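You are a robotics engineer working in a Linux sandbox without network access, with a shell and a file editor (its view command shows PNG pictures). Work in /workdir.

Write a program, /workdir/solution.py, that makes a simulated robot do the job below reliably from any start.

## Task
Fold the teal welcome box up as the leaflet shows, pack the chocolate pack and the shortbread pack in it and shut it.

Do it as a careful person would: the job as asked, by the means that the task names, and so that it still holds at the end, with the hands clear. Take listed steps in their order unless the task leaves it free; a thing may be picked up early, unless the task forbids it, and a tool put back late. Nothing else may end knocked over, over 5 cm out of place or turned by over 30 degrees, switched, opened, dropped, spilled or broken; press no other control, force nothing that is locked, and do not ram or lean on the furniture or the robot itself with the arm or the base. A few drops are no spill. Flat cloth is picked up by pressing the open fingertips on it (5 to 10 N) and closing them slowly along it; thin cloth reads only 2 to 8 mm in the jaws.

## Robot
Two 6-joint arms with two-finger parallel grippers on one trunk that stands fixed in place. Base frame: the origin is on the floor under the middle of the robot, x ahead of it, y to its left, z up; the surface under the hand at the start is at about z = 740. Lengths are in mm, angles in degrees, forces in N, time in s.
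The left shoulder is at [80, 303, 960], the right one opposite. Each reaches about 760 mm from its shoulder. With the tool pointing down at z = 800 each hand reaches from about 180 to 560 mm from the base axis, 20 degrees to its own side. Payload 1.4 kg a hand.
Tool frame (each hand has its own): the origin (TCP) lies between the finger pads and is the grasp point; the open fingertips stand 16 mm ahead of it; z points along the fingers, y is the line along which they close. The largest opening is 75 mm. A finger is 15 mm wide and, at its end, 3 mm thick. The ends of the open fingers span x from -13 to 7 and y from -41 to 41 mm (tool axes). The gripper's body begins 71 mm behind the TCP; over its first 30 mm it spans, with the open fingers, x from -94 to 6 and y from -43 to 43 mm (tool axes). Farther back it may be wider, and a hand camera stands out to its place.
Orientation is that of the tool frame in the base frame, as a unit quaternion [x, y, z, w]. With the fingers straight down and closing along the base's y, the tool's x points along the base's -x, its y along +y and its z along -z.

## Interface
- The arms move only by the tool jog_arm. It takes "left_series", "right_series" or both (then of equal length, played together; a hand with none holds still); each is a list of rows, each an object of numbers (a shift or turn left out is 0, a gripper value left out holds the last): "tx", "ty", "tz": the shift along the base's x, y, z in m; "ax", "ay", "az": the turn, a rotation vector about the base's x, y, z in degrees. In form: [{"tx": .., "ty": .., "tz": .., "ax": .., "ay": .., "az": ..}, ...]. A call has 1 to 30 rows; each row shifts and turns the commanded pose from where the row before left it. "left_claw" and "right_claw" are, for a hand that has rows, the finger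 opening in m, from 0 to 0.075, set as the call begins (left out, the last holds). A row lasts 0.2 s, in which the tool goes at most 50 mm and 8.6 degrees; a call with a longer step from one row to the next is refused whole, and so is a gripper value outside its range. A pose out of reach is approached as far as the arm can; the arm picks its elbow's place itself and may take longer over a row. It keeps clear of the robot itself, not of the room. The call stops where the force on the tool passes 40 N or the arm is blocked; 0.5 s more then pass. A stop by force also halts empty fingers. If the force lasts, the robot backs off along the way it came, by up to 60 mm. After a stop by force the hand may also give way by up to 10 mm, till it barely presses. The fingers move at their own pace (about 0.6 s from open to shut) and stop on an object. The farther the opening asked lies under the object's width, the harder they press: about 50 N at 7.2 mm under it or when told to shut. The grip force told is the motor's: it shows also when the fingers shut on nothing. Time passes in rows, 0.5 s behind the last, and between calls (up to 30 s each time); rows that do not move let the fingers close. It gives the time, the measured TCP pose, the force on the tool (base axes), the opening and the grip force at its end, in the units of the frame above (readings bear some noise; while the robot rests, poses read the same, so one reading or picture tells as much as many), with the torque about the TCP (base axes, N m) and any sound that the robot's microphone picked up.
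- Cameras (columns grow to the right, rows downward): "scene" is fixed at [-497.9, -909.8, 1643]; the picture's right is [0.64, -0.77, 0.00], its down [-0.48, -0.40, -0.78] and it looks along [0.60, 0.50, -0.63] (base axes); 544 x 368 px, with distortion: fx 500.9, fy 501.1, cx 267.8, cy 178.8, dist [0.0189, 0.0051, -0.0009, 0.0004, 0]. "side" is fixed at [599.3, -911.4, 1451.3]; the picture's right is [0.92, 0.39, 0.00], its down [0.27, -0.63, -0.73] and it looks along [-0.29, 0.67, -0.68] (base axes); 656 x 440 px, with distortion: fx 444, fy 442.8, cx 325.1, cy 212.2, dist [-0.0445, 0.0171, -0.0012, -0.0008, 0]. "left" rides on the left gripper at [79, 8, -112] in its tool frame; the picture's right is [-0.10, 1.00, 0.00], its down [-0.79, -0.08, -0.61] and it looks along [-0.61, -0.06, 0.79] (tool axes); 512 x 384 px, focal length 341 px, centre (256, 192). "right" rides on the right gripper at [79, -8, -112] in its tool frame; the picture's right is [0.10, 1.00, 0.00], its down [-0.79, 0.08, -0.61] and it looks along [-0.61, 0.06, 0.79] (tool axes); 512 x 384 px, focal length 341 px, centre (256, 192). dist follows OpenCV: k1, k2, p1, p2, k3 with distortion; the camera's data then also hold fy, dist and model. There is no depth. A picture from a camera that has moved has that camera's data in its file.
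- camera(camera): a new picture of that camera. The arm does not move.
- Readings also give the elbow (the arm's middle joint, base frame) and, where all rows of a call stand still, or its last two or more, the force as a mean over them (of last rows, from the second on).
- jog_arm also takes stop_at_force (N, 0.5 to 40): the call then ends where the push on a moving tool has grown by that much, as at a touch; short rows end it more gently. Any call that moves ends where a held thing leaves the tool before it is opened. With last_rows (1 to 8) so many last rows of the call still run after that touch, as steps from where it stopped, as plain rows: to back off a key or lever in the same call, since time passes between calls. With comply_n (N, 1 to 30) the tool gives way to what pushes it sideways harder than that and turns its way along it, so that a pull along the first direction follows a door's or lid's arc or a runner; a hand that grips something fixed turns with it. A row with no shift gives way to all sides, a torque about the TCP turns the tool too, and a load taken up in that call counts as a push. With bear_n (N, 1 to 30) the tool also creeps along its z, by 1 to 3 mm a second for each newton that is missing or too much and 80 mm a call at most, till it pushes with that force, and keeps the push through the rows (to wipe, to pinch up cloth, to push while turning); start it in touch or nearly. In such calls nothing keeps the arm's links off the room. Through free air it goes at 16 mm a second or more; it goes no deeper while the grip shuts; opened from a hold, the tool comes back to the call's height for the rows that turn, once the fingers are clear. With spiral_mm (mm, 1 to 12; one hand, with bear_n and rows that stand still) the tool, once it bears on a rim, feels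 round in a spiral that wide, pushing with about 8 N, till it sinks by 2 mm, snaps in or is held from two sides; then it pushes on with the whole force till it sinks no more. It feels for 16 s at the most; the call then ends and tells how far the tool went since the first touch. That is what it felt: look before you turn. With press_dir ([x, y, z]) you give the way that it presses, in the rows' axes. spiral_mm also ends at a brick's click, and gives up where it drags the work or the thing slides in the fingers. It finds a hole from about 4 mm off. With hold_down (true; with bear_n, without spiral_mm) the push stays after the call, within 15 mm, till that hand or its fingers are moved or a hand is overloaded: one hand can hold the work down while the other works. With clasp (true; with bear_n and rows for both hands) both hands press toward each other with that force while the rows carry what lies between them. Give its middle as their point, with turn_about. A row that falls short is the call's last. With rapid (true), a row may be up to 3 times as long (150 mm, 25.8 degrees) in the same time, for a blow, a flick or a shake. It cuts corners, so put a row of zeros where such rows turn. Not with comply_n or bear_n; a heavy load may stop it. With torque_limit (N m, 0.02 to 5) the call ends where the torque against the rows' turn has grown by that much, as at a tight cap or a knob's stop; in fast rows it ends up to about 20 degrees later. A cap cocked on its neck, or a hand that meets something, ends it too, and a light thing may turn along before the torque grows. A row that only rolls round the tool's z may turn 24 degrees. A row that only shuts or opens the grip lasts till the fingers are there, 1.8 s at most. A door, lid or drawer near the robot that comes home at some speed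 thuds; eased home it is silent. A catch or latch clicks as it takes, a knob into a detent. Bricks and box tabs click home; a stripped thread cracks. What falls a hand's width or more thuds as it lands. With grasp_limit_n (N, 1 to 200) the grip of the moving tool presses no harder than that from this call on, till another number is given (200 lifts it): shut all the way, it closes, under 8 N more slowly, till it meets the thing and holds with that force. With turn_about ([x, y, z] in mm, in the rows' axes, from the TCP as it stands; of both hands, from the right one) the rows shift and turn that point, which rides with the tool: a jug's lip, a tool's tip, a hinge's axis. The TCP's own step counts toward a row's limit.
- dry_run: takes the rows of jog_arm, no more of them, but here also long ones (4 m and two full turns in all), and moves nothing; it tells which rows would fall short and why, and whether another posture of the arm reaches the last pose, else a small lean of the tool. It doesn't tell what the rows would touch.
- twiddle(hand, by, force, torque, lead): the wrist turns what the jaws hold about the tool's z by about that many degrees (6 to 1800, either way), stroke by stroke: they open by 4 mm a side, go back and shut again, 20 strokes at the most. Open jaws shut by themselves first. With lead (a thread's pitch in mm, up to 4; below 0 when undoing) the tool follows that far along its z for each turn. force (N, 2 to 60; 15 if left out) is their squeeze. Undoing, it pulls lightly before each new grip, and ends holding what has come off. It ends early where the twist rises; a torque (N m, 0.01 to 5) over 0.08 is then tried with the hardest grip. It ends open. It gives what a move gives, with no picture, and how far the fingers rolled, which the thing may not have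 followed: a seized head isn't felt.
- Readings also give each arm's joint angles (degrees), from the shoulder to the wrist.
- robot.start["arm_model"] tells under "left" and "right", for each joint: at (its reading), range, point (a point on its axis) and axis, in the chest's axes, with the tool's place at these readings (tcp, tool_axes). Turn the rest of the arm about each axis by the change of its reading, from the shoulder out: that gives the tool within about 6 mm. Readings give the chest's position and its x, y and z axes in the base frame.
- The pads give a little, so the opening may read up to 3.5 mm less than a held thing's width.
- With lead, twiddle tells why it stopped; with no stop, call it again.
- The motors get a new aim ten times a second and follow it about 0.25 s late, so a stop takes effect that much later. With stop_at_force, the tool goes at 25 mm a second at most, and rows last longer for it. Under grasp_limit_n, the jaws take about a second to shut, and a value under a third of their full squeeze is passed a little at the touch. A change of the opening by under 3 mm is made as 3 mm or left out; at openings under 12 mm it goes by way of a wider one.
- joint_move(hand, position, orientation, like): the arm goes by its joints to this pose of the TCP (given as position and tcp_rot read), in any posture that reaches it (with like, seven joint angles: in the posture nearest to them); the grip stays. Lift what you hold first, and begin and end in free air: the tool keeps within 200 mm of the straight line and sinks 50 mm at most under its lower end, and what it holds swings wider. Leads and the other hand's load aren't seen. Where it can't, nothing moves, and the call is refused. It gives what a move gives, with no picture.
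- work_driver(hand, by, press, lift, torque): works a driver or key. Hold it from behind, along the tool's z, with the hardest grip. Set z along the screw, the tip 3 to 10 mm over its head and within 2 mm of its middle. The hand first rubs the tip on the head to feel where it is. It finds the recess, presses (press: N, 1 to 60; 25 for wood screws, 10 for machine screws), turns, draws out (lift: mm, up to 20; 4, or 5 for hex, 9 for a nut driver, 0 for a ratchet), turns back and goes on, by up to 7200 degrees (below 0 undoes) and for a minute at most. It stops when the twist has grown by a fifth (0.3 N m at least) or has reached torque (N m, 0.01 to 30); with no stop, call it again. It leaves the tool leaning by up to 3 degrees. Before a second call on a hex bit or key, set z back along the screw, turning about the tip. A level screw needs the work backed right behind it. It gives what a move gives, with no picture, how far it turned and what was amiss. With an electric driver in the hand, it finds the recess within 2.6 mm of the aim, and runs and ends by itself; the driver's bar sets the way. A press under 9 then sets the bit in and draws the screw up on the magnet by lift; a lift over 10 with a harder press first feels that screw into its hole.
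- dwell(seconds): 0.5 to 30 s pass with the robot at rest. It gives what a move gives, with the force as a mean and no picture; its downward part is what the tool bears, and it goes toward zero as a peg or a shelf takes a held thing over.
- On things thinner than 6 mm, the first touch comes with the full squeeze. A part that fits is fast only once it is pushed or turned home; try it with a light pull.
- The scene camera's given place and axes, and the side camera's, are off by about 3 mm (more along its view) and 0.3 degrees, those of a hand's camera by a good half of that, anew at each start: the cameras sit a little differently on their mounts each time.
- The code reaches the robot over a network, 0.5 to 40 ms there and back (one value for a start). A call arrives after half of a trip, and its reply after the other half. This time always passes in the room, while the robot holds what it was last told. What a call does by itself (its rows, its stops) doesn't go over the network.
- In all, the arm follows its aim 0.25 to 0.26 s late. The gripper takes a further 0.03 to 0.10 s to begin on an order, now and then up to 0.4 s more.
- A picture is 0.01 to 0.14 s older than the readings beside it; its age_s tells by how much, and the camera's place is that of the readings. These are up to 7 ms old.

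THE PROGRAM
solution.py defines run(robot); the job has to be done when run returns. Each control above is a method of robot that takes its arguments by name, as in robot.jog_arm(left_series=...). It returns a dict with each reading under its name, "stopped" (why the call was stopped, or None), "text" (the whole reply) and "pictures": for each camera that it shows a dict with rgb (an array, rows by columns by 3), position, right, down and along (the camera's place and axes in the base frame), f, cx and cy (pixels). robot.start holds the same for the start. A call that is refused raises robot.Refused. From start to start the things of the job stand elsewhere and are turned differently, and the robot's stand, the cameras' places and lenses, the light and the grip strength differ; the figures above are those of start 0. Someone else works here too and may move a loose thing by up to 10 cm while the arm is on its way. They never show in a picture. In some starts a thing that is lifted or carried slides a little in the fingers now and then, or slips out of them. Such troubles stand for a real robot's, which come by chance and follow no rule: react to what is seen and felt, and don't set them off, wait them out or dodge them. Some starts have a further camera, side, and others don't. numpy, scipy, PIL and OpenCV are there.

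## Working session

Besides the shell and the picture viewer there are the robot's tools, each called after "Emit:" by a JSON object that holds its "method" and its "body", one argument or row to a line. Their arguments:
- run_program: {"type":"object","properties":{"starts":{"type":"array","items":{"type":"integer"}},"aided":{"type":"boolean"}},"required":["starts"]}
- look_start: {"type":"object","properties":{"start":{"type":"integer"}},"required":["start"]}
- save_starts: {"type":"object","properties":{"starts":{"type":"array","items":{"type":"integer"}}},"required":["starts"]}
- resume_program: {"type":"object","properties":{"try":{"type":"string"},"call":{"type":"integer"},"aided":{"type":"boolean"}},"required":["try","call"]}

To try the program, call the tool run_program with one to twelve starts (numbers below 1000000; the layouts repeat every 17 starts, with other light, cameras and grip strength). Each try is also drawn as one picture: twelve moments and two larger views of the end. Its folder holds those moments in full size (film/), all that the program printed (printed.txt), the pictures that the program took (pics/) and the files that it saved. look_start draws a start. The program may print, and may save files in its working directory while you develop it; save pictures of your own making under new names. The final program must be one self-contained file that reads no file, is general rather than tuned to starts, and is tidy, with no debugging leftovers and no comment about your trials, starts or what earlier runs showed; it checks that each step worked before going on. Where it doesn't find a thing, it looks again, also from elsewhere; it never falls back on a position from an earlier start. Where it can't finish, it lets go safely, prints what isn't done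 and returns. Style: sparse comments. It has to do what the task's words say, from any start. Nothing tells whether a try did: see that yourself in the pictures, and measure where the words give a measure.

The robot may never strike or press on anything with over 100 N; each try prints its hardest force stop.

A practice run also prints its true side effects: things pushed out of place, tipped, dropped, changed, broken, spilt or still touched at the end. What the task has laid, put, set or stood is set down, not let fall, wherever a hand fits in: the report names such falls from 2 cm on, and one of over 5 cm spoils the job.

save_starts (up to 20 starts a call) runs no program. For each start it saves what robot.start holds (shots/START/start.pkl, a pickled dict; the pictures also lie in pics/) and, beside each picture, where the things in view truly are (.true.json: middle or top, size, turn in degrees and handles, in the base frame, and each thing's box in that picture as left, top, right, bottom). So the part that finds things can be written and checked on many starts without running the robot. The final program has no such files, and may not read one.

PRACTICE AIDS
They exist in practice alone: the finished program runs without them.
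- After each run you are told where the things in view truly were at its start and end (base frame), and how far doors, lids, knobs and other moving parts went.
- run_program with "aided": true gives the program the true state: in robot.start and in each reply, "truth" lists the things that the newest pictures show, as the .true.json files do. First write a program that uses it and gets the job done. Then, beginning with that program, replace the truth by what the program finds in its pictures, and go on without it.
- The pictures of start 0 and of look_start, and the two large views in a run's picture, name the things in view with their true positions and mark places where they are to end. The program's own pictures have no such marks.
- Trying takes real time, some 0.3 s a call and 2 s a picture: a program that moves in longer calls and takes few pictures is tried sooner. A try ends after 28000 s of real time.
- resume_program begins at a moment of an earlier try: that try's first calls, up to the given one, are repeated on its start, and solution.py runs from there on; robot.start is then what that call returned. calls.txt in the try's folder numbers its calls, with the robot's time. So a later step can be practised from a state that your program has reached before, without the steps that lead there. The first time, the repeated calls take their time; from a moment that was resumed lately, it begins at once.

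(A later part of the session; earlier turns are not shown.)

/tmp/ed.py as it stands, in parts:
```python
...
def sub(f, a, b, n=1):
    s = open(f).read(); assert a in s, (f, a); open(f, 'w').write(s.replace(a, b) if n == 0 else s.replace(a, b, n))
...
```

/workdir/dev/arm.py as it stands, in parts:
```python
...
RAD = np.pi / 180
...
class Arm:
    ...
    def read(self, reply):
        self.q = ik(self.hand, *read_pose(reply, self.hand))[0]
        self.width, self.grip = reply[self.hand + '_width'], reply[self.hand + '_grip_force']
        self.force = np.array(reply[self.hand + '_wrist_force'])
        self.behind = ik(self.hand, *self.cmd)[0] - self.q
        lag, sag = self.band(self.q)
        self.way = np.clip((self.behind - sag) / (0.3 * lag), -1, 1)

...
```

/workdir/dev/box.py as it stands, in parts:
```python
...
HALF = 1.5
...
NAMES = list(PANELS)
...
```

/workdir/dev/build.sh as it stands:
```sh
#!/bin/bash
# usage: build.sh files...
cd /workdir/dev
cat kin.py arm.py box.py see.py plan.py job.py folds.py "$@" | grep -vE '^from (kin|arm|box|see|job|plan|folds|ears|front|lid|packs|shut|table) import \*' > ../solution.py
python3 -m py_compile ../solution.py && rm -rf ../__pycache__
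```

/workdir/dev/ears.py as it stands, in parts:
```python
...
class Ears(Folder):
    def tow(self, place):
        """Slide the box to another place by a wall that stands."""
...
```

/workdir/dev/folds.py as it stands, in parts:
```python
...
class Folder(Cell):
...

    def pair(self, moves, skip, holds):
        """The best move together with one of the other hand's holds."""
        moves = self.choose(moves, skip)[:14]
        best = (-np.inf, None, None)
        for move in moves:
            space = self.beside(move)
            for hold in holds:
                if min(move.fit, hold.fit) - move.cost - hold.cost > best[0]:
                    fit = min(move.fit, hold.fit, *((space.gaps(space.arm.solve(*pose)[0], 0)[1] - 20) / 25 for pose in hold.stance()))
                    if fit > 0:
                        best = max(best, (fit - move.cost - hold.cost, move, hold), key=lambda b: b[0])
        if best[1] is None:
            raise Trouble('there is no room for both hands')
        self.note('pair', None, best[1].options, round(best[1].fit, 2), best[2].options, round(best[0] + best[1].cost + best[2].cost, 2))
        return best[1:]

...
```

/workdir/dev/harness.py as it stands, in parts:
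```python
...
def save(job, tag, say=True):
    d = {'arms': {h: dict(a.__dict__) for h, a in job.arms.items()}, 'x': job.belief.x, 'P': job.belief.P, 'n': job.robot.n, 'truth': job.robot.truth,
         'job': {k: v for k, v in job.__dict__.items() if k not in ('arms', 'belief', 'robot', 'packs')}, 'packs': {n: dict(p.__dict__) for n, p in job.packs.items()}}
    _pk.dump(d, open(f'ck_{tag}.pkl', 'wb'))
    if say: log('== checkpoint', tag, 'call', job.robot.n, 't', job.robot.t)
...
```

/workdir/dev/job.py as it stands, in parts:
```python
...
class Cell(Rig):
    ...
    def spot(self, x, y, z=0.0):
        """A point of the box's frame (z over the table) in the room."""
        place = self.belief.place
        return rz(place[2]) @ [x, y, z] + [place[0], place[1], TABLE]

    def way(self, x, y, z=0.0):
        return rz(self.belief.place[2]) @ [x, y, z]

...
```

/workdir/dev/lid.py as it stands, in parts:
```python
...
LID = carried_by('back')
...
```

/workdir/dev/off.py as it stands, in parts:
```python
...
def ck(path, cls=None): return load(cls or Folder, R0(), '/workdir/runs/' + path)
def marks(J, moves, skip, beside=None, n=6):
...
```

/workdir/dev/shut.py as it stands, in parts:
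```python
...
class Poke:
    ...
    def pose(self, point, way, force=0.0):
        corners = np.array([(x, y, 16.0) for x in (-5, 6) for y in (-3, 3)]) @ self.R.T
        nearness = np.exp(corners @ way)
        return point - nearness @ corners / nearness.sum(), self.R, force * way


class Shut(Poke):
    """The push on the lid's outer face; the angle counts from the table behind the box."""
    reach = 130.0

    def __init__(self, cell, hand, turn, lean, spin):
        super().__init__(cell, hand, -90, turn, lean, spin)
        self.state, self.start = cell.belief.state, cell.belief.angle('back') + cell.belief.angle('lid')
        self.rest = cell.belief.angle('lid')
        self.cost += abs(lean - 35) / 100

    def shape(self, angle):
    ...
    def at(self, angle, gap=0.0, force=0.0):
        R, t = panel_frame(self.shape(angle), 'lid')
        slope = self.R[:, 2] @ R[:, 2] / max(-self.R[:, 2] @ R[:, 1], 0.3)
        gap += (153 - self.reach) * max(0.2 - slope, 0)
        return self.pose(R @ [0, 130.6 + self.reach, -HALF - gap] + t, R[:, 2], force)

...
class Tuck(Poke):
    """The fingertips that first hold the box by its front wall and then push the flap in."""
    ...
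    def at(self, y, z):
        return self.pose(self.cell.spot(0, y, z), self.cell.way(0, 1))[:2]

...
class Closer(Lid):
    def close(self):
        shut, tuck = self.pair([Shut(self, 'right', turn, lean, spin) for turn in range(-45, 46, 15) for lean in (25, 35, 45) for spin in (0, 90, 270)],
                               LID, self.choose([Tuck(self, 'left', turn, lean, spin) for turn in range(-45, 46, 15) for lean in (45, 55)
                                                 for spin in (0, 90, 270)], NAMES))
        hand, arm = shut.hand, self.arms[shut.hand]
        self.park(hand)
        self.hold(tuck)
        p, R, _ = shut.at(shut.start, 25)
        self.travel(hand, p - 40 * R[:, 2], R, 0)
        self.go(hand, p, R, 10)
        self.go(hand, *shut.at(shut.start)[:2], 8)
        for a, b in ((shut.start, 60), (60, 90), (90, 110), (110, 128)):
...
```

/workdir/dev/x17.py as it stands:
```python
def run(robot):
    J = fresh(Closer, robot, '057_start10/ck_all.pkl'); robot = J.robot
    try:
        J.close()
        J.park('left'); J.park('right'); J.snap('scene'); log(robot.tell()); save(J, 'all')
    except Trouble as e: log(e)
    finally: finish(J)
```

```bash
cd /workdir/dev && cat arm.py box.py
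```

```text
from kin import *
from functools import lru_cache

# ---------------------------------------------------------------- arms

RAD = np.pi / 180
UP = np.array([0, 0, 1.0])
# Calibration: joint zeros, base shift, base tilt, sag, backlash, link lengths, camera shift and turn.
CAL_MEAN = np.r_[np.zeros(11), np.array([0.05, 0, 0.5, 0.5]) * RAD, np.full(6, -0.1 * RAD), np.zeros(10)]
CAL_SD = np.r_[np.array([2, 1.5, 1.5, 3.5, 3.5, 3.5]) * RAD, 10, 10, 10, 0.5 * RAD, 0.5 * RAD,
               np.array([0.12, 0.12, 0.6, 0.6]) * RAD, np.full(6, 0.08 * RAD), 1.5, 1.5, 1.5, 1.5,
               1.2, 1.2, 1.2, np.full(3, 0.2 * RAD)]
STIFF = np.array([80, 80, 80, 10, 10, 10.0])
# How far each joint trails its command: by friction, by friction under load, at rest, and by sag under load.
TRAIL_MEAN = np.array([[0.45, 1.55, 0.9, 1.15, 1.2, 0.8], [0, 0.3, 0, 0, 0, 0], [0, -0.2, 0.3, -0.15, 0, 0], [0] * 6]).T * RAD
TRAIL_SD = np.array([[0.15, 0.3, 0.25, 0.3, 0.3, 0.25], [0.01, 0.2, 0.05, 0.1, 0.05, 0.05],
                     [0.05, 0.5, 0.6, 0.3, 0.1, 0.1], [0.01, 0.3, 0.2, 0.3, 0.15, 0.15]]).T * RAD
LOAD_MID, LOAD_SPAN = np.array([0, 7.5, 4.6, 0.3, 0, 0]), np.array([1, 4, 1, 0.6, 0.4, 0.4])


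JITTER = np.array([0.08, 0.1, 0.2, 0.12, 0.1, 0.1]) * RAD
JOINT_SETS = [np.array([k >> j & 1 for j in range(6)], bool) for k in range(1, 64)]


def gravity(hand, q):
    return joint_loads(hand, tuple(q))


@lru_cache(8)
def joint_loads(hand, q):
    o, axes, _, R = chain(hand, q)
    centres = np.array([(o[1] + o[2]) / 2, (o[2] + o[3]) / 2, (o[3] + o[4]) / 2,
                        o[4] + 20 * R[:, 2], o[4] + 75 * R[:, 2]])
    weight = np.array([14.4, 9.6, 4.6, 3.9, 6.9]) / 1000
    lever = [weight[max(j - 1, 0):] @ (centres[max(j - 1, 0):] - o[j]) for j in range(6)]
    return np.array([a[1] * m[0] - a[0] * m[1] for a, m in zip(axes, lever)])


def jacobian(hand, q, point=(0, 0, 0)):
    o, axes, p, R = chain(hand, q)
    return np.vstack([np.cross(axes, p + R @ point - o).T, axes.T])


def real_fk(hand, q, cal, way=0.0):
    """The true tool pose at the motor readings q, the joints having last moved in the sense of way."""
    load = gravity(hand, q)
    q = q + cal[:6] + cal[15:21] * way
    q[1:5] += cal[11:15] * load[1:5]
    R = rx(cal[9]) @ ry(cal[10]) @ rz(q[0])
    p = np.array([60, 300 * SIGN[hand], 960]) + cal[6:9] + 20 * R[:, 0]
    R = R @ ry(q[1])
    p = p + (264 + cal[21]) * R[:, 2]
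    R = R @ ry(q[2])
    p = p + R @ [245 + cal[22], 0, 60]
    R = R @ ry(q[3])
    p = p + (74 + cal[23]) * R[:, 0]
    R = R @ rz(q[4]) @ rx(q[5])
    return p + R @ [166.3 + cal[24], 0, -44], R @ TOOL0


def finger_points(width, side):
    """Convex pieces of one finger, in the tool frame."""
    levels = [(16, -5, 3), (0, -20, 6.5), (-40, -57, 20), (-58, -94, 27), (-72, -94, 27)]
    rings = [[(x, side * (width / 2 + y), z) for x in (6.5, x0) for y in (0, thick)] for z, x0, thick in levels]
    return [np.array(a + b, float) for a, b in zip(rings, rings[1:])]


def cuboid(lo, hi):
    return np.array([(x, y, z) for x in (lo[0], hi[0]) for y in (lo[1], hi[1]) for z in (lo[2], hi[2])], float)


def hand_pieces(width):
    half = max(45, width / 2 + 27)
    return finger_points(width, 1) + finger_points(width, -1) + [
        cuboid((-94, -half, -101), (7, half, -60)), cuboid((-80, -32, -200), (-13, 32, -101)),
        cuboid((-15, -14, -131), (75, 14, -117)), cuboid((72, -24, -142), (106, 24, -106))]


def arm_links(hand, q):
    """The ends of the links and of the wrist's motor, all about 42 mm in radius."""
    o, axes, _, _ = chain(hand, q)
    knee = o[2] + rz(q[0]) @ ry(q[1] + q[2]) @ [55, 0, 58]
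    return np.array([(o[1], o[2]), (o[2], knee), (knee, o[3]), (o[3], o[4]), (o[4], o[4] + 76 * axes[4])])


def arm_spine(hand, q):
    return np.vstack([np.linspace(a, b, int(np.linalg.norm(b - a) / 36) + 2)[1:] for a, b in arm_links(hand, q)])


class Arm:
    def __init__(self, hand, start):
        self.hand = hand
        self.cal = CAL_MEAN.copy()
        self.trail, self.trail_var = TRAIL_MEAN.copy(), np.array([np.diag(sd ** 2) for sd in TRAIL_SD])
        self.cmd = read_pose(start, hand)
        self.synced = True
        self.read(start)
        self.aim, self.push = self.q.copy(), np.zeros(6)
        p, R = self.cmd
        cam = start['pictures'][hand]
        self.mount = (R.T @ (cam['position'] - p), R.T @ camera_axes(cam))

    def read(self, reply):
        self.q = ik(self.hand, *read_pose(reply, self.hand))[0]
        self.width, self.grip = reply[self.hand + '_width'], reply[self.hand + '_grip_force']
        self.force = np.array(reply[self.hand + '_wrist_force'])
        self.behind = ik(self.hand, *self.cmd)[0] - self.q
        lag, sag = self.band(self.q)
        self.way = np.clip((self.behind - sag) / (0.3 * lag), -1, 1)

    def band(self, q):
        """Half the width and the middle of the band of commands that leave each joint standing at q."""
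        load = (gravity(self.hand, q) - LOAD_MID) / LOAD_SPAN
        return self.trail[:, 0] + self.trail[:, 1] * load, self.trail[:, 2] + self.trail[:, 3] * load

    def learn(self, moved):
        """Refine the bands after a free move that ended with these joint steps."""
        load = (gravity(self.hand, self.q) - LOAD_MID) / LOAD_SPAN
        for j in np.flatnonzero(np.abs(moved) > 0.7 * RAD):
            h = np.array([self.push[j], self.push[j] * load[j], 1, load[j]])
            gain = self.trail_var[j] @ h / (h @ self.trail_var[j] @ h + (0.25 * RAD) ** 2)
            self.trail[j] += gain * np.clip(self.behind[j] - h @ self.trail[j], -RAD, RAD)
            self.trail_var[j] += np.diag([1, 0, 4, 0]) * (0.02 * RAD) ** 2 - np.outer(gain, h @ self.trail_var[j])

    def pose(self):
        return real_fk(self.hand, self.q, self.cal, self.way)

    def camera(self, cal):
        p, R = real_fk(self.hand, self.q, cal, self.way)
        return p + R @ (self.mount[0] + cal[25:28]), R @ rot(cal[28:31]) @ self.mount[1]

    def solve(self, p, R):
        """Motor angles that bring the true tool to this pose, and their margin."""
        pn, Rn = np.array(p, float), R
        for _ in range(4):
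            q = ik(self.hand, pn, Rn)[0]
            pt, Rt = real_fk(self.hand, q, self.cal)
            pn, Rn = pn + p - pt, R @ Rt.T @ Rn
        return ik(self.hand, pn, Rn)

    def strain(self, q, force, point=(0, 0, 16)):
        """How far the joints' commands must lead for a push, kept short of what counts as a blocked arm."""
        lead = jacobian(self.hand, q, point)[:3].T @ force / 1000 / STIFF
        return lead * min(1, 112 / (np.linalg.norm(jacobian(self.hand, q)[:3] @ lead) + 1e-9))

    def command(self, q, force=None, point=(0, 0, 16)):
        """The command that leads the joints to q against their friction, with a push of the tool's point on top."""
        self.push = np.clip(self.push + (q - self.aim) / (0.08 * RAD), -1, 1)
        self.aim = q
        strain = np.zeros(6)
        if force is not None:
            strain = self.strain(q, force, point)
            if force[2] < -2:
                self.push[1] = 1
        lag, sag = self.band(q)
        return np.clip(q + strain + lag * self.push + sag, Q_LO + 0.02, Q_HI - 0.02)

    def row(self, q):
        p, R = fk(self.hand, q)
        step = np.r_[(p - self.cmd[0]) / 1000, np.degrees(rotvec(R @ self.cmd[1].T))]
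        self.cmd = (p, R)
        return step


def claw_value(width):
    return float(np.clip(width, 0, 75)) / 1000


def camera_axes(cam):
    return Rot.from_matrix(np.c_[cam['right'], cam['down'], cam['along']]).as_matrix()


def between(a, b, t):
    return a[0] + (np.asarray(b[0], float) - a[0]) * t, rot(rotvec(b[1] @ a[1].T) * t) @ a[1]


def line(a, b, step=25.0, turn=5.0):
    """Poses from a (left out) to b, at most step mm and turn degrees apart."""
    n = max(np.linalg.norm(np.subtract(b[0], a[0])) / step, np.linalg.norm(rotvec(b[1] @ a[1].T)) / RAD / turn, 1)
    n = int(np.ceil(n))
    return [between(a, b, (k + 1) / n) for k in range(n)]


class Rig:
    """Both arms, moved by true tool poses."""

    def __init__(self, robot):
        self.robot = robot
        self.arms = {h: Arm(h, robot.start) for h in SIGN}
        self.heard = ''

    def take(self, reply):
        for arm in self.arms.values():
            if arm.hand + '_position' in reply:
                arm.read(reply)
            if reply.get('stopped'):
                arm.synced = False
        self.heard += ' '.join(s for s in reply['text'].split('\n') if 'sound' in s or 'heard' in s)
        return reply

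    def sync(self, arm):
        p, R = fk(arm.hand, arm.q)
        arm.cmd, arm.synced = (p, R), True
        arm.aim, arm.push = arm.q.copy(), np.zeros(6)
        self.take(self.robot.joint_move(hand=arm.hand, position=p.tolist(),
                                        orientation=Rot.from_matrix(R).as_quat().tolist()))

    def play(self, commands, claws=None, rest=1, **options):
        """Send joint commands, a list for each hand; those of two hands are played together."""
        n = max(len(c) for c in commands.values())
        steps = {h: [] for h in commands}
        for k in range(n):
            new = {h: self.arms[h].row(c[min(k, len(c) - 1)]) for h, c in commands.items()}
            parts = int(np.ceil(max(max(np.linalg.norm(s[:3]) / 0.048, np.linalg.norm(s[3:]) / 8.4, 1e-9)
                                    for s in new.values())))
            for h, s in new.items():
                steps[h] += [s / parts] * parts
        for h in steps:
            steps[h] += [np.zeros(6)] * rest
        for k in range(0, len(next(iter(steps.values()))), 30):
            args = {h + '_series': [dict(zip(('tx', 'ty', 'tz', 'ax', 'ay', 'az'), map(float, s))) for s in rows[k:k + 30]]
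                    for h, rows in steps.items()}
            args.update({h + '_claw': claw_value(w) for h, w in (claws or {}).items()})
            reply = self.take(self.robot.jog_arm(**args, **options))
            if reply['stopped'] or 'out of reach' in reply['text']:
                for h in commands:
                    self.arms[h].synced = False
                return False
        return True

    def follow(self, paths, claws=None, force=None, rest=1, point=(0, 0, 16), **options):
        """Lead the hands through true poses, one each row."""
        commands = {}
        for h, path in paths.items():
            arm = self.arms[h]
            if not arm.synced:
                self.sync(arm)
            commands[h] = [arm.command(arm.solve(*pose[:2])[0], pose[2] if len(pose) > 2 else (force or {}).get(h), point)
                           for pose in path]
        return self.play(commands, claws, rest, **options)

    def target(self, hand):
        arm = self.arms[hand]
        return real_fk(hand, arm.aim if arm.synced else arm.q, arm.cal)

    def go(self, hand, p, R, step=25.0, turn=5.0, claw=None, force=None, rest=1, **options):
        return self.follow({hand: line(self.target(hand), (p, R), step, turn)}, None if claw is None else {hand: claw},
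                           {hand: force}, rest, **options)

    def grip(self, hand, width, rows=3, **options):
        return self.take(self.robot.jog_arm(**{hand + '_series': [{'tx': 0.0}] * rows, hand + '_claw': claw_value(width)}, **options))

    def land(self, hand, p, R, point, rise=12.0, within=1.8, care=np.diag([1.0, 1, 0])):
        """Set a point of the hand down, and again with a correction while the readings put it beside its place."""
        shift = np.zeros(3)
        for k in range(5):
            self.go(hand, p + shift + rise * UP, R, 12, rest=0)
            self.go(hand, p + shift - 3 * UP, R, 5)
            at, axes = self.arms[hand].pose()
            error = care @ (p + R @ point - at - axes @ point)
            if np.linalg.norm(error) < within + 0.3 * k:
                break
            shift += 0.85 * error
        return error

    def settle(self, hand, p, R, within=1.0, tries=5, point=(0, 0, 16), lever=25):
        """Bring a point of a free hand to its place by the readings, with the joints that answer best."""
        arm = self.arms[hand]
        goal = p + R @ point
        for k in range(tries + 1):
            at, axes = arm.pose()
            error = np.r_[goal - at - axes @ point, lever * rotvec(R @ axes.T)]
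            if np.linalg.norm(error) < within or k == tries:
                return np.linalg.norm(error)
            J = jacobian(hand, arm.q, point) * np.repeat([1, lever], 3)[:, None]
            lag, sag = arm.band(arm.q)
            taut = (arm.behind - sag) / lag
            reach = np.linalg.norm(J[:3], axis=0)
            best = (np.inf, None)
            for use in JOINT_SETS:
                step = np.zeros(6)
                step[use] = np.linalg.solve(J[:, use].T @ J[:, use] + 100 * np.eye(use.sum()), J[:, use].T @ error)
                doubt = JITTER * reach * np.where(taut * np.sign(step) > 0.6, 1, 1.6) * use
                cost = ((J @ step - error) ** 2).sum() + (doubt ** 2).sum()
                best = min(best, (cost, step), key=lambda b: b[0])
            step, now = best[1], arm.q + arm.behind
            fresh = arm.q + step + sag + 0.9 * lag * np.sign(step)
            nudge = np.where(taut * np.sign(step) > 0.8, now + step, fresh)
            arm.aim, arm.push = arm.q + step, np.where(step != 0, np.sign(step), np.clip(taut, -1, 1))
            self.play({hand: [np.where(step != 0, nudge, now)]})
from arm import *

# ---------------------------------------------------------------- the box

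HALF = 1.5
FLOOR = TABLE + HALF


def mirrored(points):
    return [(-x, y) for x, y in points][::-1]


def make_panels():
    """Name: parent, a point of the crease, the crease's axis, outline on the flat blank (x right, y to the lid)."""
    def both(half):
        return half + mirrored(half)
    panels = {
        'base': (None, None, None, both([(91.5, -81.5), (91.5, 81.5)])),
        'front': ('base', (0, -81.5), (-1, 0), both([(93.5, -130.7), (93.5, -81.5)])),
        'top': ('front', (0, -130.7), (-1, 0), both([(88.5, -137.4), (88.5, -130.7)])),
        'inner': ('top', (0, -137.4), (-1, 0),
                  both([(34, -185.5), (35, -188.6), (66, -188.6), (67, -185.5), (86, -185.5), (88.5, -137.4)])),
        'back': ('base', (0, 81.5), (1, 0), both([(91, 81.5), (91, 130.6)])),
        'lid': ('back', (0, 130.6), (1, 0), both([(87.2, 130.6), (87.2, 283.7)])),
        'flap': ('lid', (0, 283.7), (1, 0), both([(82.3, 283.7), (71, 324.5)]))}
    halves = {
        'side': ('base', (91.5, 0), (0, -1), [(91.5, -78.3), (140.7, -78.3), (140.7, 78.3), (91.5, 78.3)]),
        'front ear': ('side', (0, -78.3), (-1, 0), [(95, -139), (129, -139), (138.7, -118.2), (138.7, -78.3), (95, -78.3)]),
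        'back ear': ('side', (0, 78.3), (1, 0), [(95, 78.3), (138.7, 78.3), (138.7, 114), (129, 135), (95, 135)]),
        'wing': ('lid', (87.2, 0), (0, -1),
                 [(87.2, 137.3), (99.6, 141), (110.2, 152), (120.4, 168), (128, 182), (128, 262), (87.2, 277.3)])}
    for sign, mark in ((1, '+'), (-1, '-')):
        for name, (parent, at, axis, outline) in halves.items():
            panels[name + mark] = (parent + mark if parent == 'side' else parent, (sign * at[0], at[1]),
                                   (axis[0], sign * axis[1]), outline if sign > 0 else mirrored(outline))
    return panels


PANELS = make_panels()
NAMES = list(PANELS)
CREASES = NAMES[1:]
OUTLINES = [np.array([(x, y, 0.0) for x, y in PANELS[n][3]]) for n in NAMES]
MOVED_BY = np.zeros((len(NAMES), len(CREASES)), bool)
for _k, _name in enumerate(CREASES):
    MOVED_BY[_k + 1] = MOVED_BY[NAMES.index(PANELS[_name][0])]
    MOVED_BY[_k + 1, _k] = True
CREASE_AT, CREASE_AXIS = (np.array([(*PANELS[name][k], 0.0) for name in CREASES]) for k in (1, 2))


def panel_frames(place, angles):
    """Rotation and shift of each panel from the flat blank to the room; place is x, y and yaw."""
    Rs, ts = [rz(place[2])], [np.array([place[0], place[1], FLOOR])]
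    for name, angle in zip(CREASES, angles):
        parent, at, axis, _ = PANELS[name]
        k, at = NAMES.index(parent), np.array([*at, 0.0])
        turn = rot(np.array([*axis, 0.0]) * angle)
        Rs.append(Rs[k] @ turn)
        ts.append(ts[k] + Rs[k] @ (at - turn @ at))
    return np.array(Rs), np.array(ts)


def panel_frame(state, name):
    """One panel's frame. A state is the place, the creases' angles, and how far the box is tipped over its edges."""
    parent, at, axis, _ = PANELS[name]
    if parent is None:
        turn, edge = rx(state[-2]) @ ry(-state[-1]), np.array([-95 * np.sign(state[-1]), -82 * np.sign(state[-2]), 0])
        return rz(state[2]) @ turn, rz(state[2]) @ (edge - turn @ edge) + [state[0], state[1], FLOOR]
    (R, t), at = panel_frame(state, parent), np.array([*at, 0.0])
    turn = rot(np.array([*axis, 0.0]) * state[3 + CREASES.index(name)])
    return R @ turn, t + R @ (at - turn @ at)


def shaped(state, shape):
    """A state with other angles (degrees, by crease) or another place."""
    state = state.copy()
    for name, value in shape.items():
        if name == 'place':
            state[:3] = value
        else:
            state[3 + (CREASES + ['pitch', 'roll']).index(name)] = value * RAD
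    return state


def edge_samples(step=5.0):
    """Points on the panels' edges: panel, point, outward normal, and the crease that the edge lies on or -1."""
    out = []
    for k, outline in enumerate(OUTLINES):
        for a, b in zip(outline, np.roll(outline, -1, 0)):
            length = np.linalg.norm(b - a)
            along = (b - a) / length
            normal = np.array([along[1], -along[0], 0])
            crease = -1
            for c, name in enumerate(CREASES):
                parent, at, axis, _ = PANELS[name]
                on_line = all(abs((e[0] - at[0]) * axis[1] - (e[1] - at[1]) * axis[0]) < 0.01 for e in (a, b))
                if on_line and NAMES[k] in (name, parent):
                    crease = c
            if length > 11:
                out += [(k, a + along * t, normal, crease) for t in np.linspace(3, length - 3, int(length / step))]
    return [np.array(column) for column in zip(*out)]


EDGE_PANEL, EDGE_POINT, EDGE_NORMAL, EDGE_CREASE = edge_samples()
FINE = 4
BLANK = np.full((560 * FINE, 320 * FINE), -1, np.int16)
for _k, _outline in enumerate(OUTLINES):
    cv2.fillPoly(BLANK, [np.int32(np.round((_outline[:, :2] + [160, 210]) * FINE * 16))], _k, shift=4)


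def cast(origin, rays, Rs, ts):
    """The panel that each ray from one point meets first (or -1), and whether it meets a teal face or a cut edge."""
    o = np.float32(np.einsum('ki,kij->kj', origin - ts, Rs))
    d = np.float32(Rs.transpose(0, 2, 1) @ rays.T)
    d[:, 2] = np.where(np.abs(d[:, 2]) < 1e-6, 1e-6, d[:, 2])
    own = np.arange(len(NAMES))[:, None]
    best, face = np.full(d[:, 0].shape, np.inf, np.float32), None
    for level in (-1, 0, 1):
        s = (level * HALF * np.sign(d[:, 2]) - o[:, 2:]) / d[:, 2]
        cell = cv2.remap(BLANK, *(np.clip(o[:, j:j + 1] + (160, 210)[j] + s * d[:, j], -9, 600) * FINE for j in (0, 1)),
                         cv2.INTER_NEAREST, borderValue=-1)
        face = cell >= 0 if face is None else face
        best = np.where((cell == own) & (s > 0), np.minimum(best, s), best)
    first, each = best.argmin(0), np.arange(len(rays))
    met = np.isfinite(best[first, each])
    return np.where(met, first, -1), met & face[first, each]
```

```bash
cd /workdir/dev && ./build.sh ears.py front.py lid.py shut.py harness.py xb.py x17.py && cat > /tmp/o4.py <<'E'
exec(open('/workdir/dev/off.py').read())
J = ck('057_start10/ck_all.pkl', Closer)
print(J.belief.place, np.degrees(J.belief.angles).round())
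for place in [None, (400,0,180), (380,0,180), (420,0,180), (400,0,170),(400,0,190)]:
    if place: J.belief.place[:] = place[0], place[1], place[2]*RAD
    print('==', place)
    marks(J, [Shut(J, 'right', turn, lean, spin) for turn in range(-45, 46, 15) for lean in (25, 35, 45) for spin in (0, 90, 270)], LID, n=4)
    marks(J, [Tuck(J, 'left', turn, lean, spin) for turn in range(-45, 46, 15) for lean in (45, 55) for spin in (0, 90, 270)], NAMES, n=4)
E
python3 /tmp/o4.py
```

```text
[396.2  30.5   2.8] [89. 91. 91. 35. -1. 54. 89. 86. 85. 60. 89. 85. 84. 78.]
== None
('right', 15, 35, 90) 0.92 0.1 [2.12, 5.29, 1.25, 0.92]
('right', 15, 25, 90) 1 0.2 [2.09, 5.66, 1.34, 1.03]
('right', 30, 35, 90) 1 0.2 [1.79, 5.29, 2.06, 1.92]
('right', 30, 25, 90) 1 0.3 [1.07, 5.66, 1.96, 1.8]
('left', 0, 45, 0) 1 0.1 [1.22, 2.69, 2.4, 10.51]
('left', 15, 55, 0) 1 0.1 [1.66, 1.18, 2.4, 9.58]
('left', 15, 55, 270) 1 0.1 [1.73, 4.1, 2.4, 7.74]
('left', 15, 45, 0) 1 0.2 [1.47, 2.69, 2.4, 9.49]
== (400, 0, 180)
('right', 0, 35, 90) 1 0.0 [1.69, 5.29, 2.4, 6.01]
('right', -15, 35, 90) 1 0.1 [2.49, 5.29, 2.4, 4.72]
('right', 0, 25, 90) 1 0.1 [1.54, 5.66, 2.4, 6.13]
('right', 0, 45, 90) 1 0.1 [1.75, 4.87, 2.4, 5.93]
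('left', 0, 55, 270) 1 0.0 [1.75, 4.1, 2.4, 5.5]
('left', -15, 55, 0) 1 0.1 [1.74, 1.18, 2.4, 8.88]
('left', -15, 55, 270) 1 0.1 [1.73, 4.1, 2.4, 7.33]
('left', 0, 45, 270) 1 0.1 [2.39, 4.87, 2.4, 5.54]
== (380, 0, 180)
('right', 0, 35, 90) 1 0.0 [1.81, 5.29, 2.4, 5.01]
('right', -15, 35, 90) 1 0.1 [2.58, 5.29, 2.4, 3.73]
('right', 0, 25, 90) 1 0.1 [1.66, 5.66, 2.4, 5.13]
('right', 0, 45, 90) 1 0.1 [1.88, 4.87, 2.4, 4.93]
('left', 0, 55, 270) 1 0.0 [1.75, 4.1, 2.4, 4.51]
('left', -15, 55, 0) 1 0.1 [1.73, 1.18, 2.4, 7.91]
('left', -15, 55, 270) 1 0.1 [1.73, 4.1, 2.4, 6.33]
('left', 0, 45, 270) 1 0.1 [2.39, 4.87, 2.4, 4.54]
== (420, 0, 180)
('right', 0, 35, 90) 1 0.0 [1.54, 5.29, 2.4, 7.0]
('right', -15, 35, 90) 1 0.1 [2.39, 5.29, 2.4, 5.71]
('right', 0, 25, 90) 1 0.1 [1.38, 5.66, 2.4, 7.13]
('right', 0, 45, 90) 1 0.1 [1.61, 4.87, 2.4, 6.93]
('left', 0, 55, 270) 1 0.0 [1.75, 4.1, 2.4, 6.5]
('left', -15, 55, 0) 1 0.1 [1.74, 1.18, 2.4, 9.86]
('left', -15, 55, 270) 1 0.1 [1.73, 4.1, 2.4, 8.33]
('left', 0, 45, 270) 1 0.1 [2.39, 4.87, 2.4, 6.54]
== (400, 0, 170)
('right', 0, 35, 90) 1 0.0 [2.4, 5.29, 2.4, 3.58]
('right', -15, 35, 90) 1 0.1 [2.54, 5.29, 2.4, 2.86]
('right', 0, 25, 90) 1 0.1 [2.03, 5.66, 2.4, 3.82]
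('right', 0, 45, 90) 1 0.1 [2.13, 4.87, 2.4, 3.3]
('left', 0, 55, 0) 1 0.0 [1.5, 1.18, 2.4, 9.17]
('left', 0, 55, 270) 1 0.0 [1.74, 4.1, 2.4, 7.38]
('left', -15, 55, 0) 1 0.1 [1.01, 1.18, 2.4, 10.26]
('left', 0, 45, 0) 1 0.1 [1.34, 2.69, 2.4, 9.03]
== (400, 0, 190)
('right', -15, 35, 90) 1 0.1 [1.76, 5.29, 2.4, 5.15]
('right', 0, 35, 90) 0.87 0.0 [0.87, 5.29, 2.1, 6.33]
('right', -30, 35, 90) 1 0.2 [2.63, 5.29, 2.4, 3.96]
('right', -15, 25, 90) 1 0.2 [1.51, 5.66, 2.4, 5.37]
('left', 0, 55, 270) 1 0.0 [1.89, 4.1, 2.4, 3.65]
('left', -15, 55, 270) 1 0.1 [1.73, 4.1, 2.4, 5.26]
('left', 0, 45, 270) 1 0.1 [2.53, 4.87, 2.4, 3.79]
('left', 15, 55, 270) 1 0.1 [1.64, 4.1, 2.4, 1.93]
```

```bash
cd /workdir/dev && cat > /tmp/e.py <<'E'
exec(open('/tmp/ed.py').read())
sub('shut.py', "reach = 130.0", "reach = 122.0")
sub('shut.py', "R @ [0, 130.6 + self.reach, -HALF - gap] + t", "R @ [-10, 130.6 + self.reach, -HALF - gap] + t")
sub('shut.py', "return self.pose(self.cell.spot(0, y, z), self.cell.way(0, 1))[:2]", "return self.pose(self.cell.spot(10, y, z), self.cell.way(0, 1))[:2]")
sub('folds.py', "def pair(self, moves, skip, holds):", "def pair(self, moves, skip, holds, room=20):")
sub('folds.py', "0)[1] - 20) / 25", "0)[1] - room) / 25")
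sub('shut.py', "for spin in (0, 90, 270)], NAMES))", "for spin in (0, 90, 270)], NAMES), 8)")
E
python3 /tmp/e.py && ./build.sh ears.py front.py lid.py shut.py harness.py xb.py x17.py && cat mock.py && time python3 mock.py; cut -c1-150 /tmp/mock/log.txt | head -40
```

```text
import os, sys, runpy, time, numpy as np
os.environ['MOCK'] = '1'; os.makedirs('/tmp/mock', exist_ok=True); os.chdir('/tmp/mock')
from scipy.spatial.transform import Rotation as Rot
G = runpy.run_path('/workdir/solution.py')
class Mock:
    class Refused(Exception): pass
    def __init__(s): s.start = {}; s.t = 0; s.n = 0
    def adopt(s, job): s.job = job; s.w = {h: a.width for h, a in job.arms.items()}
    def reply(s):
        r = {'stopped': None, 'text': '', 'time': s.t}; s.n += 1
        for h, a in s.job.arms.items():
            p, R = G['fk'](h, a.aim)
            r.update({h + '_position': p, h + '_tcp_rot': Rot.from_matrix(R).as_quat(), h + '_width': s.w[h], h + '_wrist_force': [0, 0, 0], h + '_grip_force': 9})
        return r
    def jog_arm(s, **k):
        for h in s.w:
            if h + '_claw' in k: assert 0 <= k[h + '_claw'] <= .075 and h + '_series' in k; s.w[h] = 9 if k[h + '_claw'] == .003 else max(k[h + '_claw'] * 1000, 2)
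            s.t += .2 * len(k.get(h + '_series', []))
        return s.reply()
    def joint_move(s, **k): return s.reply()
    def dwell(s, seconds): s.t += seconds; return s.reply()
m = Mock(); t = time.time()
try: G['run'](m)
finally: print('mock calls', m.n, 'sim', round(m.t), 'real', round(time.time() - t))
mock calls 4 sim 8 real 1
611 pair  ('right', 0, 35, 90) 0.67 ('left', 0, 55, 0) 0.67 T 398,25 y158 side+=89 side-=89 fear+=90 fear-=90 bear+=84 bear-=84 front=89 top=85 inner=
the right hand has no free way to [ 299. -234.  846.]
real	0m1.649s
user	0m1.822s
sys	0m0.032s
```

```bash
cd /workdir/dev && cat > /tmp/e.py <<'E'
exec(open('/tmp/ed.py').read())
sub('x17.py', "        J.close()", "        J.tow(np.array([400, 10, np.pi])); save(J, 'towed')\n        J.close()")
E
python3 /tmp/e.py && ./build.sh ears.py front.py lid.py shut.py harness.py xb.py x17.py && time python3 mock.py; cut -c1-150 /tmp/mock/log.txt | head -40
```

```text
mock calls 41 sim 87 real 3
611 move the box  ('left', -1, 0, 0, {'place': array([400. ,  10. ,   3.1])}) 1 T 398,25 y158 side+=89 side-=89 fear+=90 fear-=90 bear+=84 bear-=84 fr
614 shut tip [  4.5 -79.   27.6] w 9 9 T 398,25 y158 
615 stage 1 tip [ 23.4 -53.8  25.9] w 9 T 398,25 y158 
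== checkpoint towed call 618 t 12.4
618 pair  ('right', 0, 35, 90) 1 ('left', 0, 55, 270) 0.7 T 398,25 y158 
625 lid 60 tip [-10.8 173.  145.7] w 2 59.70474037859404 [0 0 0] T 398,25 y158 
626 lid 90 tip [-10.5  86.2 171.3] w 2 89.70474037859404 [0 0 0] T 398,25 y158 
627 lid 110 tip [-10.6  44.3 164.6] w 2 109.70474037859404 [0 0 0] T 398,25 y158 
628 lid 128 tip [-10.7  10.1 146.9] w 2 127.70474037859404 [0 0 0] T 398,25 y158 
629 off tip [-10.7  10.1 146.9] w 2 127.70474037859404 T 398,25 y158 
== checkpoint half call 629 t 34.0
630 lid 134 tip [-10.7  -0.1 138.9] w 2 133.70474037859404 [0 0 0] T 398,25 y158 
631 lid 140 tip [-10.8  -9.5 130.2] w 2 139.70474037859404 [0 0 0] T 398,25 y158 
632 lid 146 tip [-10.8 -18.1 120.6] w 2 145.70474037859404 [0 0 0] T 398,25 y158 
633 lid 152 tip [-10.8 -25.6 110.2] w 2 151.70474037859404 [0 0 0] T 398,25 y158 
634 lid 159 tip [-11.1 -32.7  97.5] w 2 158.70474037859404 [0 0 0] T 398,25 y158 
636 tuck tip [  8.7 -87.3  81. ] w 2 T 398,25 y158 
637 tuck tip [  8.7 -74.3  77.1] w 2 T 398,25 y158 
638 tuck tip [  8.7 -64.3  75.1] w 2 T 398,25 y158 
639 both 163 tip [ 10.1 -63.2  69.2] w 2 162.70474037859404 T 398,25 y158 
640 both 166 tip [  9.6 -65.8  62.2] w 2 165.70474037859404 T 398,25 y158 
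641 both 169 tip [  9.6 -66.8  58.2] w 2 168.70474037859404 T 398,25 y158 
642 away tip [-11.2 -39.4  77.5] w 2 168.70474037859404 T 398,25 y158 
643 home 1 tip [-11.2 -42.2  54.4] w 2 179.70474037859404 [0 0 0] heard: click, click T 398,25 y158 
644 home 4 tip [-11.4 -42.3  54.5] w 2 179.70474037859404 [0 0 0] heard: click, click T 398,25 y158 
645 home 7 tip [-11.7 -42.6  54.6] w 2 179.70474037859404 [0 0 0] heard: click, click T 398,25 y158 
646 home 10 tip [-11.7 -42.6  54.7] w 2 179.70474037859404 [0 0 0] heard: click, click T 398,25 y158 
648 free tip [-11.1 -42.1 123. ] w 2 T 398,25 y158 
649 later tip [-11.1 -42.1 123. ] w 2 T 398,25 y158 
T 398,25 y158 
== checkpoint all call 651 t 86.80000000000001
real	0m2.841s
user	0m2.963s
sys	0m0.080s
```

Emit:
{"method": "resume_program", "body": {
  "try": "057_start10",
  "call": 610,
  "aided": true
}}

```text
start 10: the program ran to its end; ended at 1323 s after 46 calls; force stops 0; side effects: none; picture: runs/058_start10/film.png
truly, at the start (base frame, mm): teal welcome box middle [354.0, -43.0, 741.0], turned 177.0 degrees; chocolate pack middle [479.0, 314.0, 749.0], turned 81.0 degrees; teal welcome box inside top [354.0, -45.0, 743.0], turned 177.0 degrees; shortbread pack middle [265.0, 203.0, 750.0], turned 0.0 degrees; teal welcome box right side middle [238.0, -37.0, 741.0], turned to 0.0 degrees (shut 90.0, open 0.0); teal welcome box inner wall middle [363.0, 118.0, 741.0], turned to 0.0 degrees (shut 90.0, open 0.0); teal welcome box right front ear middle [244.0, 70.0, 741.0], turned to -0.0 degrees (shut 90.0, open 0.0); teal welcome box wall top middle [362.0, 91.0, 741.0], turned to -0.0 degrees (shut 90.0, open 0.0); teal welcome box right back ear middle [232.0, -142.0, 741.0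], turned to 0.0 degrees (shut 90.0, open 0.0); teal welcome box front wall middle [360.0, 63.0, 741.0], turned to -0.0 degrees (shut 90.0, open 0.0); teal welcome box back wall middle [348.0, -150.0, 741.0], turned to -0.0 degrees (shut 90.0, open 0.0); teal welcome box left side middle [470.0, -50.0, 741.0], turned to 0.0 degrees (shut 90.0, open 0.0); teal welcome box right lid wing middle [237.0, -248.0, 741.0], turned to 0.0 degrees (shut 90.0, open 0.0); teal welcome box left front ear middle [476.0, 57.0, 741.0], turned to -0.0 degrees (shut 90.0, open 0.0); teal welcome box left back ear middle [464.0, -155.0, 741.0], turned to 0.0 degrees (shut 90.0, open 0.0); teal welcome box lid middle [342.0, -250.0, 741.0], turned to 0.0 degrees (shut 90.0, open 0.0)
truly, at the end (base frame, mm): teal welcome box middle [391.0, 158.0, 741.0], turned -165.0 degrees; chocolate pack middle [479.0, 317.0, 749.0], turned 80.0 degrees; teal welcome box inside top [391.0, 156.0, 743.0], turned -165.0 degrees; shortbread pack middle [253.0, 232.0, 750.0], turned 20.0 degrees; teal welcome box wall top middle [370.0, 233.0, 791.0], turned to 84.5 degrees (shut 90.0, open 0.0); teal welcome box inner wall middle [371.0, 230.0, 767.0], turned to 94.6 degrees (shut 90.0, open 0.0); teal welcome box right side middle [302.0, 133.0, 766.0], turned to 89.1 degrees (shut 90.0, open 0.0); teal welcome box left side middle [479.0, 182.0, 766.0], turned to 88.9 degrees (shut 90.0, open 0.0); teal welcome box right back ear middle [350.0, 63.0, 766.0], turned to 85.5 degrees (shut 90.0, open 0.0); teal welcome box lid flap middle [443.0, -30.0, 921.0], turned to 53.8 degrees (shut 90.0, open 0.0); teal welcome box left back ear middle [474.0, 97.0, 766.0], turned to 85.3 degrees (shut 90.0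, open 0.0); teal welcome box right lid wing middle [337.0, -10.0, 851.0], turned to 60.5 degrees (shut 90.0, open 0.0); teal welcome box back wall middle [417.0, 62.0, 758.0], turned to 43.3 degrees (shut 90.0, open 0.0); teal welcome box left lid wing middle [517.0, 41.0, 852.0], turned to 78.4 degrees (shut 90.0, open 0.0); teal welcome box lid middle [433.0, 4.0, 839.0], turned to 13.2 degrees (shut 90.0, open 0.0)
truly, parts that move: teal welcome box right side turns from 90 (shut) to 0 (open) degrees: 0 at the start, 0 to 89.4 on the way, 89.1 at the end; teal welcome box inner wall turns from 90 (shut) to 0 (open) degrees: 0 at the start, 0 to 95.5 on the way, 94.6 at the end; teal welcome box right front ear turns from 90 (shut) to 0 (open) degrees: -0 at the start, -0 to 89.6 on the way, 89.6 at the end; teal welcome box wall top turns from 90 (shut) to 0 (open) degrees: -0 at the start, -0 to 88.8 on the way, 84.5 at the end; teal welcome box right back ear turns from 90 (shut) to 0 (open) degrees: 0 at the start, 0 to 90 on the way, 85.5 at the end; teal welcome box front wall turns from 90 (shut) to 0 (open) degrees: -0 at the start, -0 to 89.7 on the way, 89.4 at the end; teal welcome box back wall turns from 90 (shut) to 0 (open) degrees: -0 at the start, -0 to 90.5 on the way, 43.3 at the end; teal welcome box left side turns from 90 (shut) to 0 (open) degrees: 0 at the start, 0 to 89.3 on the way, 88.9 at the end
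```

```bash
cd /workdir && dev/M 220 60
```

```text
058_start10
612 move the box ('left', -1, 0, 0, {'place': array([400. , 10. , 3.1])}) 1 398,25 y158 
615 shut tip [ 6.5 -78.6 25.8] w 8.8 41.2 399,27 y158 
616 stage 1 tip [ 22.4 -54.7 26.4] w 8.8 403,7 y179 
== checkpoint towed call 620 t 1232.8
620 pair ('right', 0, 35, 90) 1 ('left', 0, 55, 270) 0.7 403,7 y179 
627 lid 60 tip [-11.3 174.8 144.1] w 0.0 59.1 [-0.2 -1.3 -5.6] 403,7 y179 bear+=87 bear-=87 back=57 lid=3
628 lid 90 tip [-11.4 88.7 169.2] w 0.0 88.6 [-9.4 -3.8 -1. ] 403,7 y179 z743 t1 bear+=89 bear-=89 back=83 lid=6
629 lid 110 tip [-11.2 46.3 164.2] w 0.0 108.6 [-10.4 -6. -1. ] 403,7 y179 z744 t2 back=90 lid=15
630 lid 128 tip [-10.4 13.1 145.9] w 0.0 126.6 [-9.2 -7.7 0.2] 403,7 y179 z744 t2 lid=34
631 off tip [-11.7 10.1 145.4] w 0.0 128.1 397,113 y-175 back=66 lid=17
== checkpoint half call 631 t 1259.8
632 lid 134 tip [-12.5 0.8 138. ] w 0.0 133.6 [-9.6 -5.6 0.2] 397,119 y-173 
633 lid 140 tip [-12.3 -9.6 127.4] w 0.0 140.6 [-10.2 -6.1 -0.5] 396,127 y-171 
634 lid 146 tip [-12.8 -17.6 118.8] w 0.0 146.1 [-8.9 -5.6 1.4] 396,135 y-169 
635 lid 152 tip [-14.8 -24.8 109.2] w 0.0 151.6 [-6.6 -4.4 1.5] 395,144 y-166 
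636 lid 159 tip [-14.2 -30.7 97.5] w 0.0 158.1 [-2. -2.9 3.6] 393,153 y-164 back=63
640 tuck tip [ 8.2 -88.5 80.2] w 0.0 393,153 y-164 
641 tuck tip [ 8.5 -75. 77.5] w 0.0 393,153 y-164 
642 tuck tip [ 8.2 -64.8 75.6] w 0.0 393,153 y-164 
643 both 163 tip [ 8.6 -66.3 68.5] w 0.0 163.1 393,154 y-164 
644 both 166 tip [ 9.5 -66.7 61.1] w 0.0 167.1 392,155 y-165 
645 both 169 tip [ 9.9 -67. 58.5] w 0.0 169.6 392,155 y-165 
646 away tip [-11.3 -36. 74.3] w 0.0 169.6 392,155 y-165 
647 home 1 tip [ -9.2 -37.4 47.9] w 0.0 182.6 [ 2.6 -1.1 2.2] heard: click, click 392,156 y-165 bear+=87 bear-=87 back=61
648 home 4 tip [ -7.2 -31.4 37.6] w 0.0 185.6 [-1. -1.3 2.5] heard: click, click 392,156 y-165 back=60
649 home 7 tip [ -3.1 -22.5 23.1] w 0.0 185.6 [-0.3 -1.6 2.9] heard: click, click 392,156 y-165 back=56
650 home 10 tip [ -1.5 -15.9 10.3] w 0.0 185.6 [-0.6 -0.7 2.9] heard: click, click 392,156 y-165 back=53 lid=15
652 free tip [-18.4 -39.1 122.2] w 0.0 392,155 y-165 z755 t9 back=57
653 later tip [-18.3 -39.6 125.8] w 0.0 391,156 y-164 z755 t10 
T 391,158 y-165 bear+=86 bear-=85 back=43 lid=13
== checkpoint all call 656 t 1323.0
```

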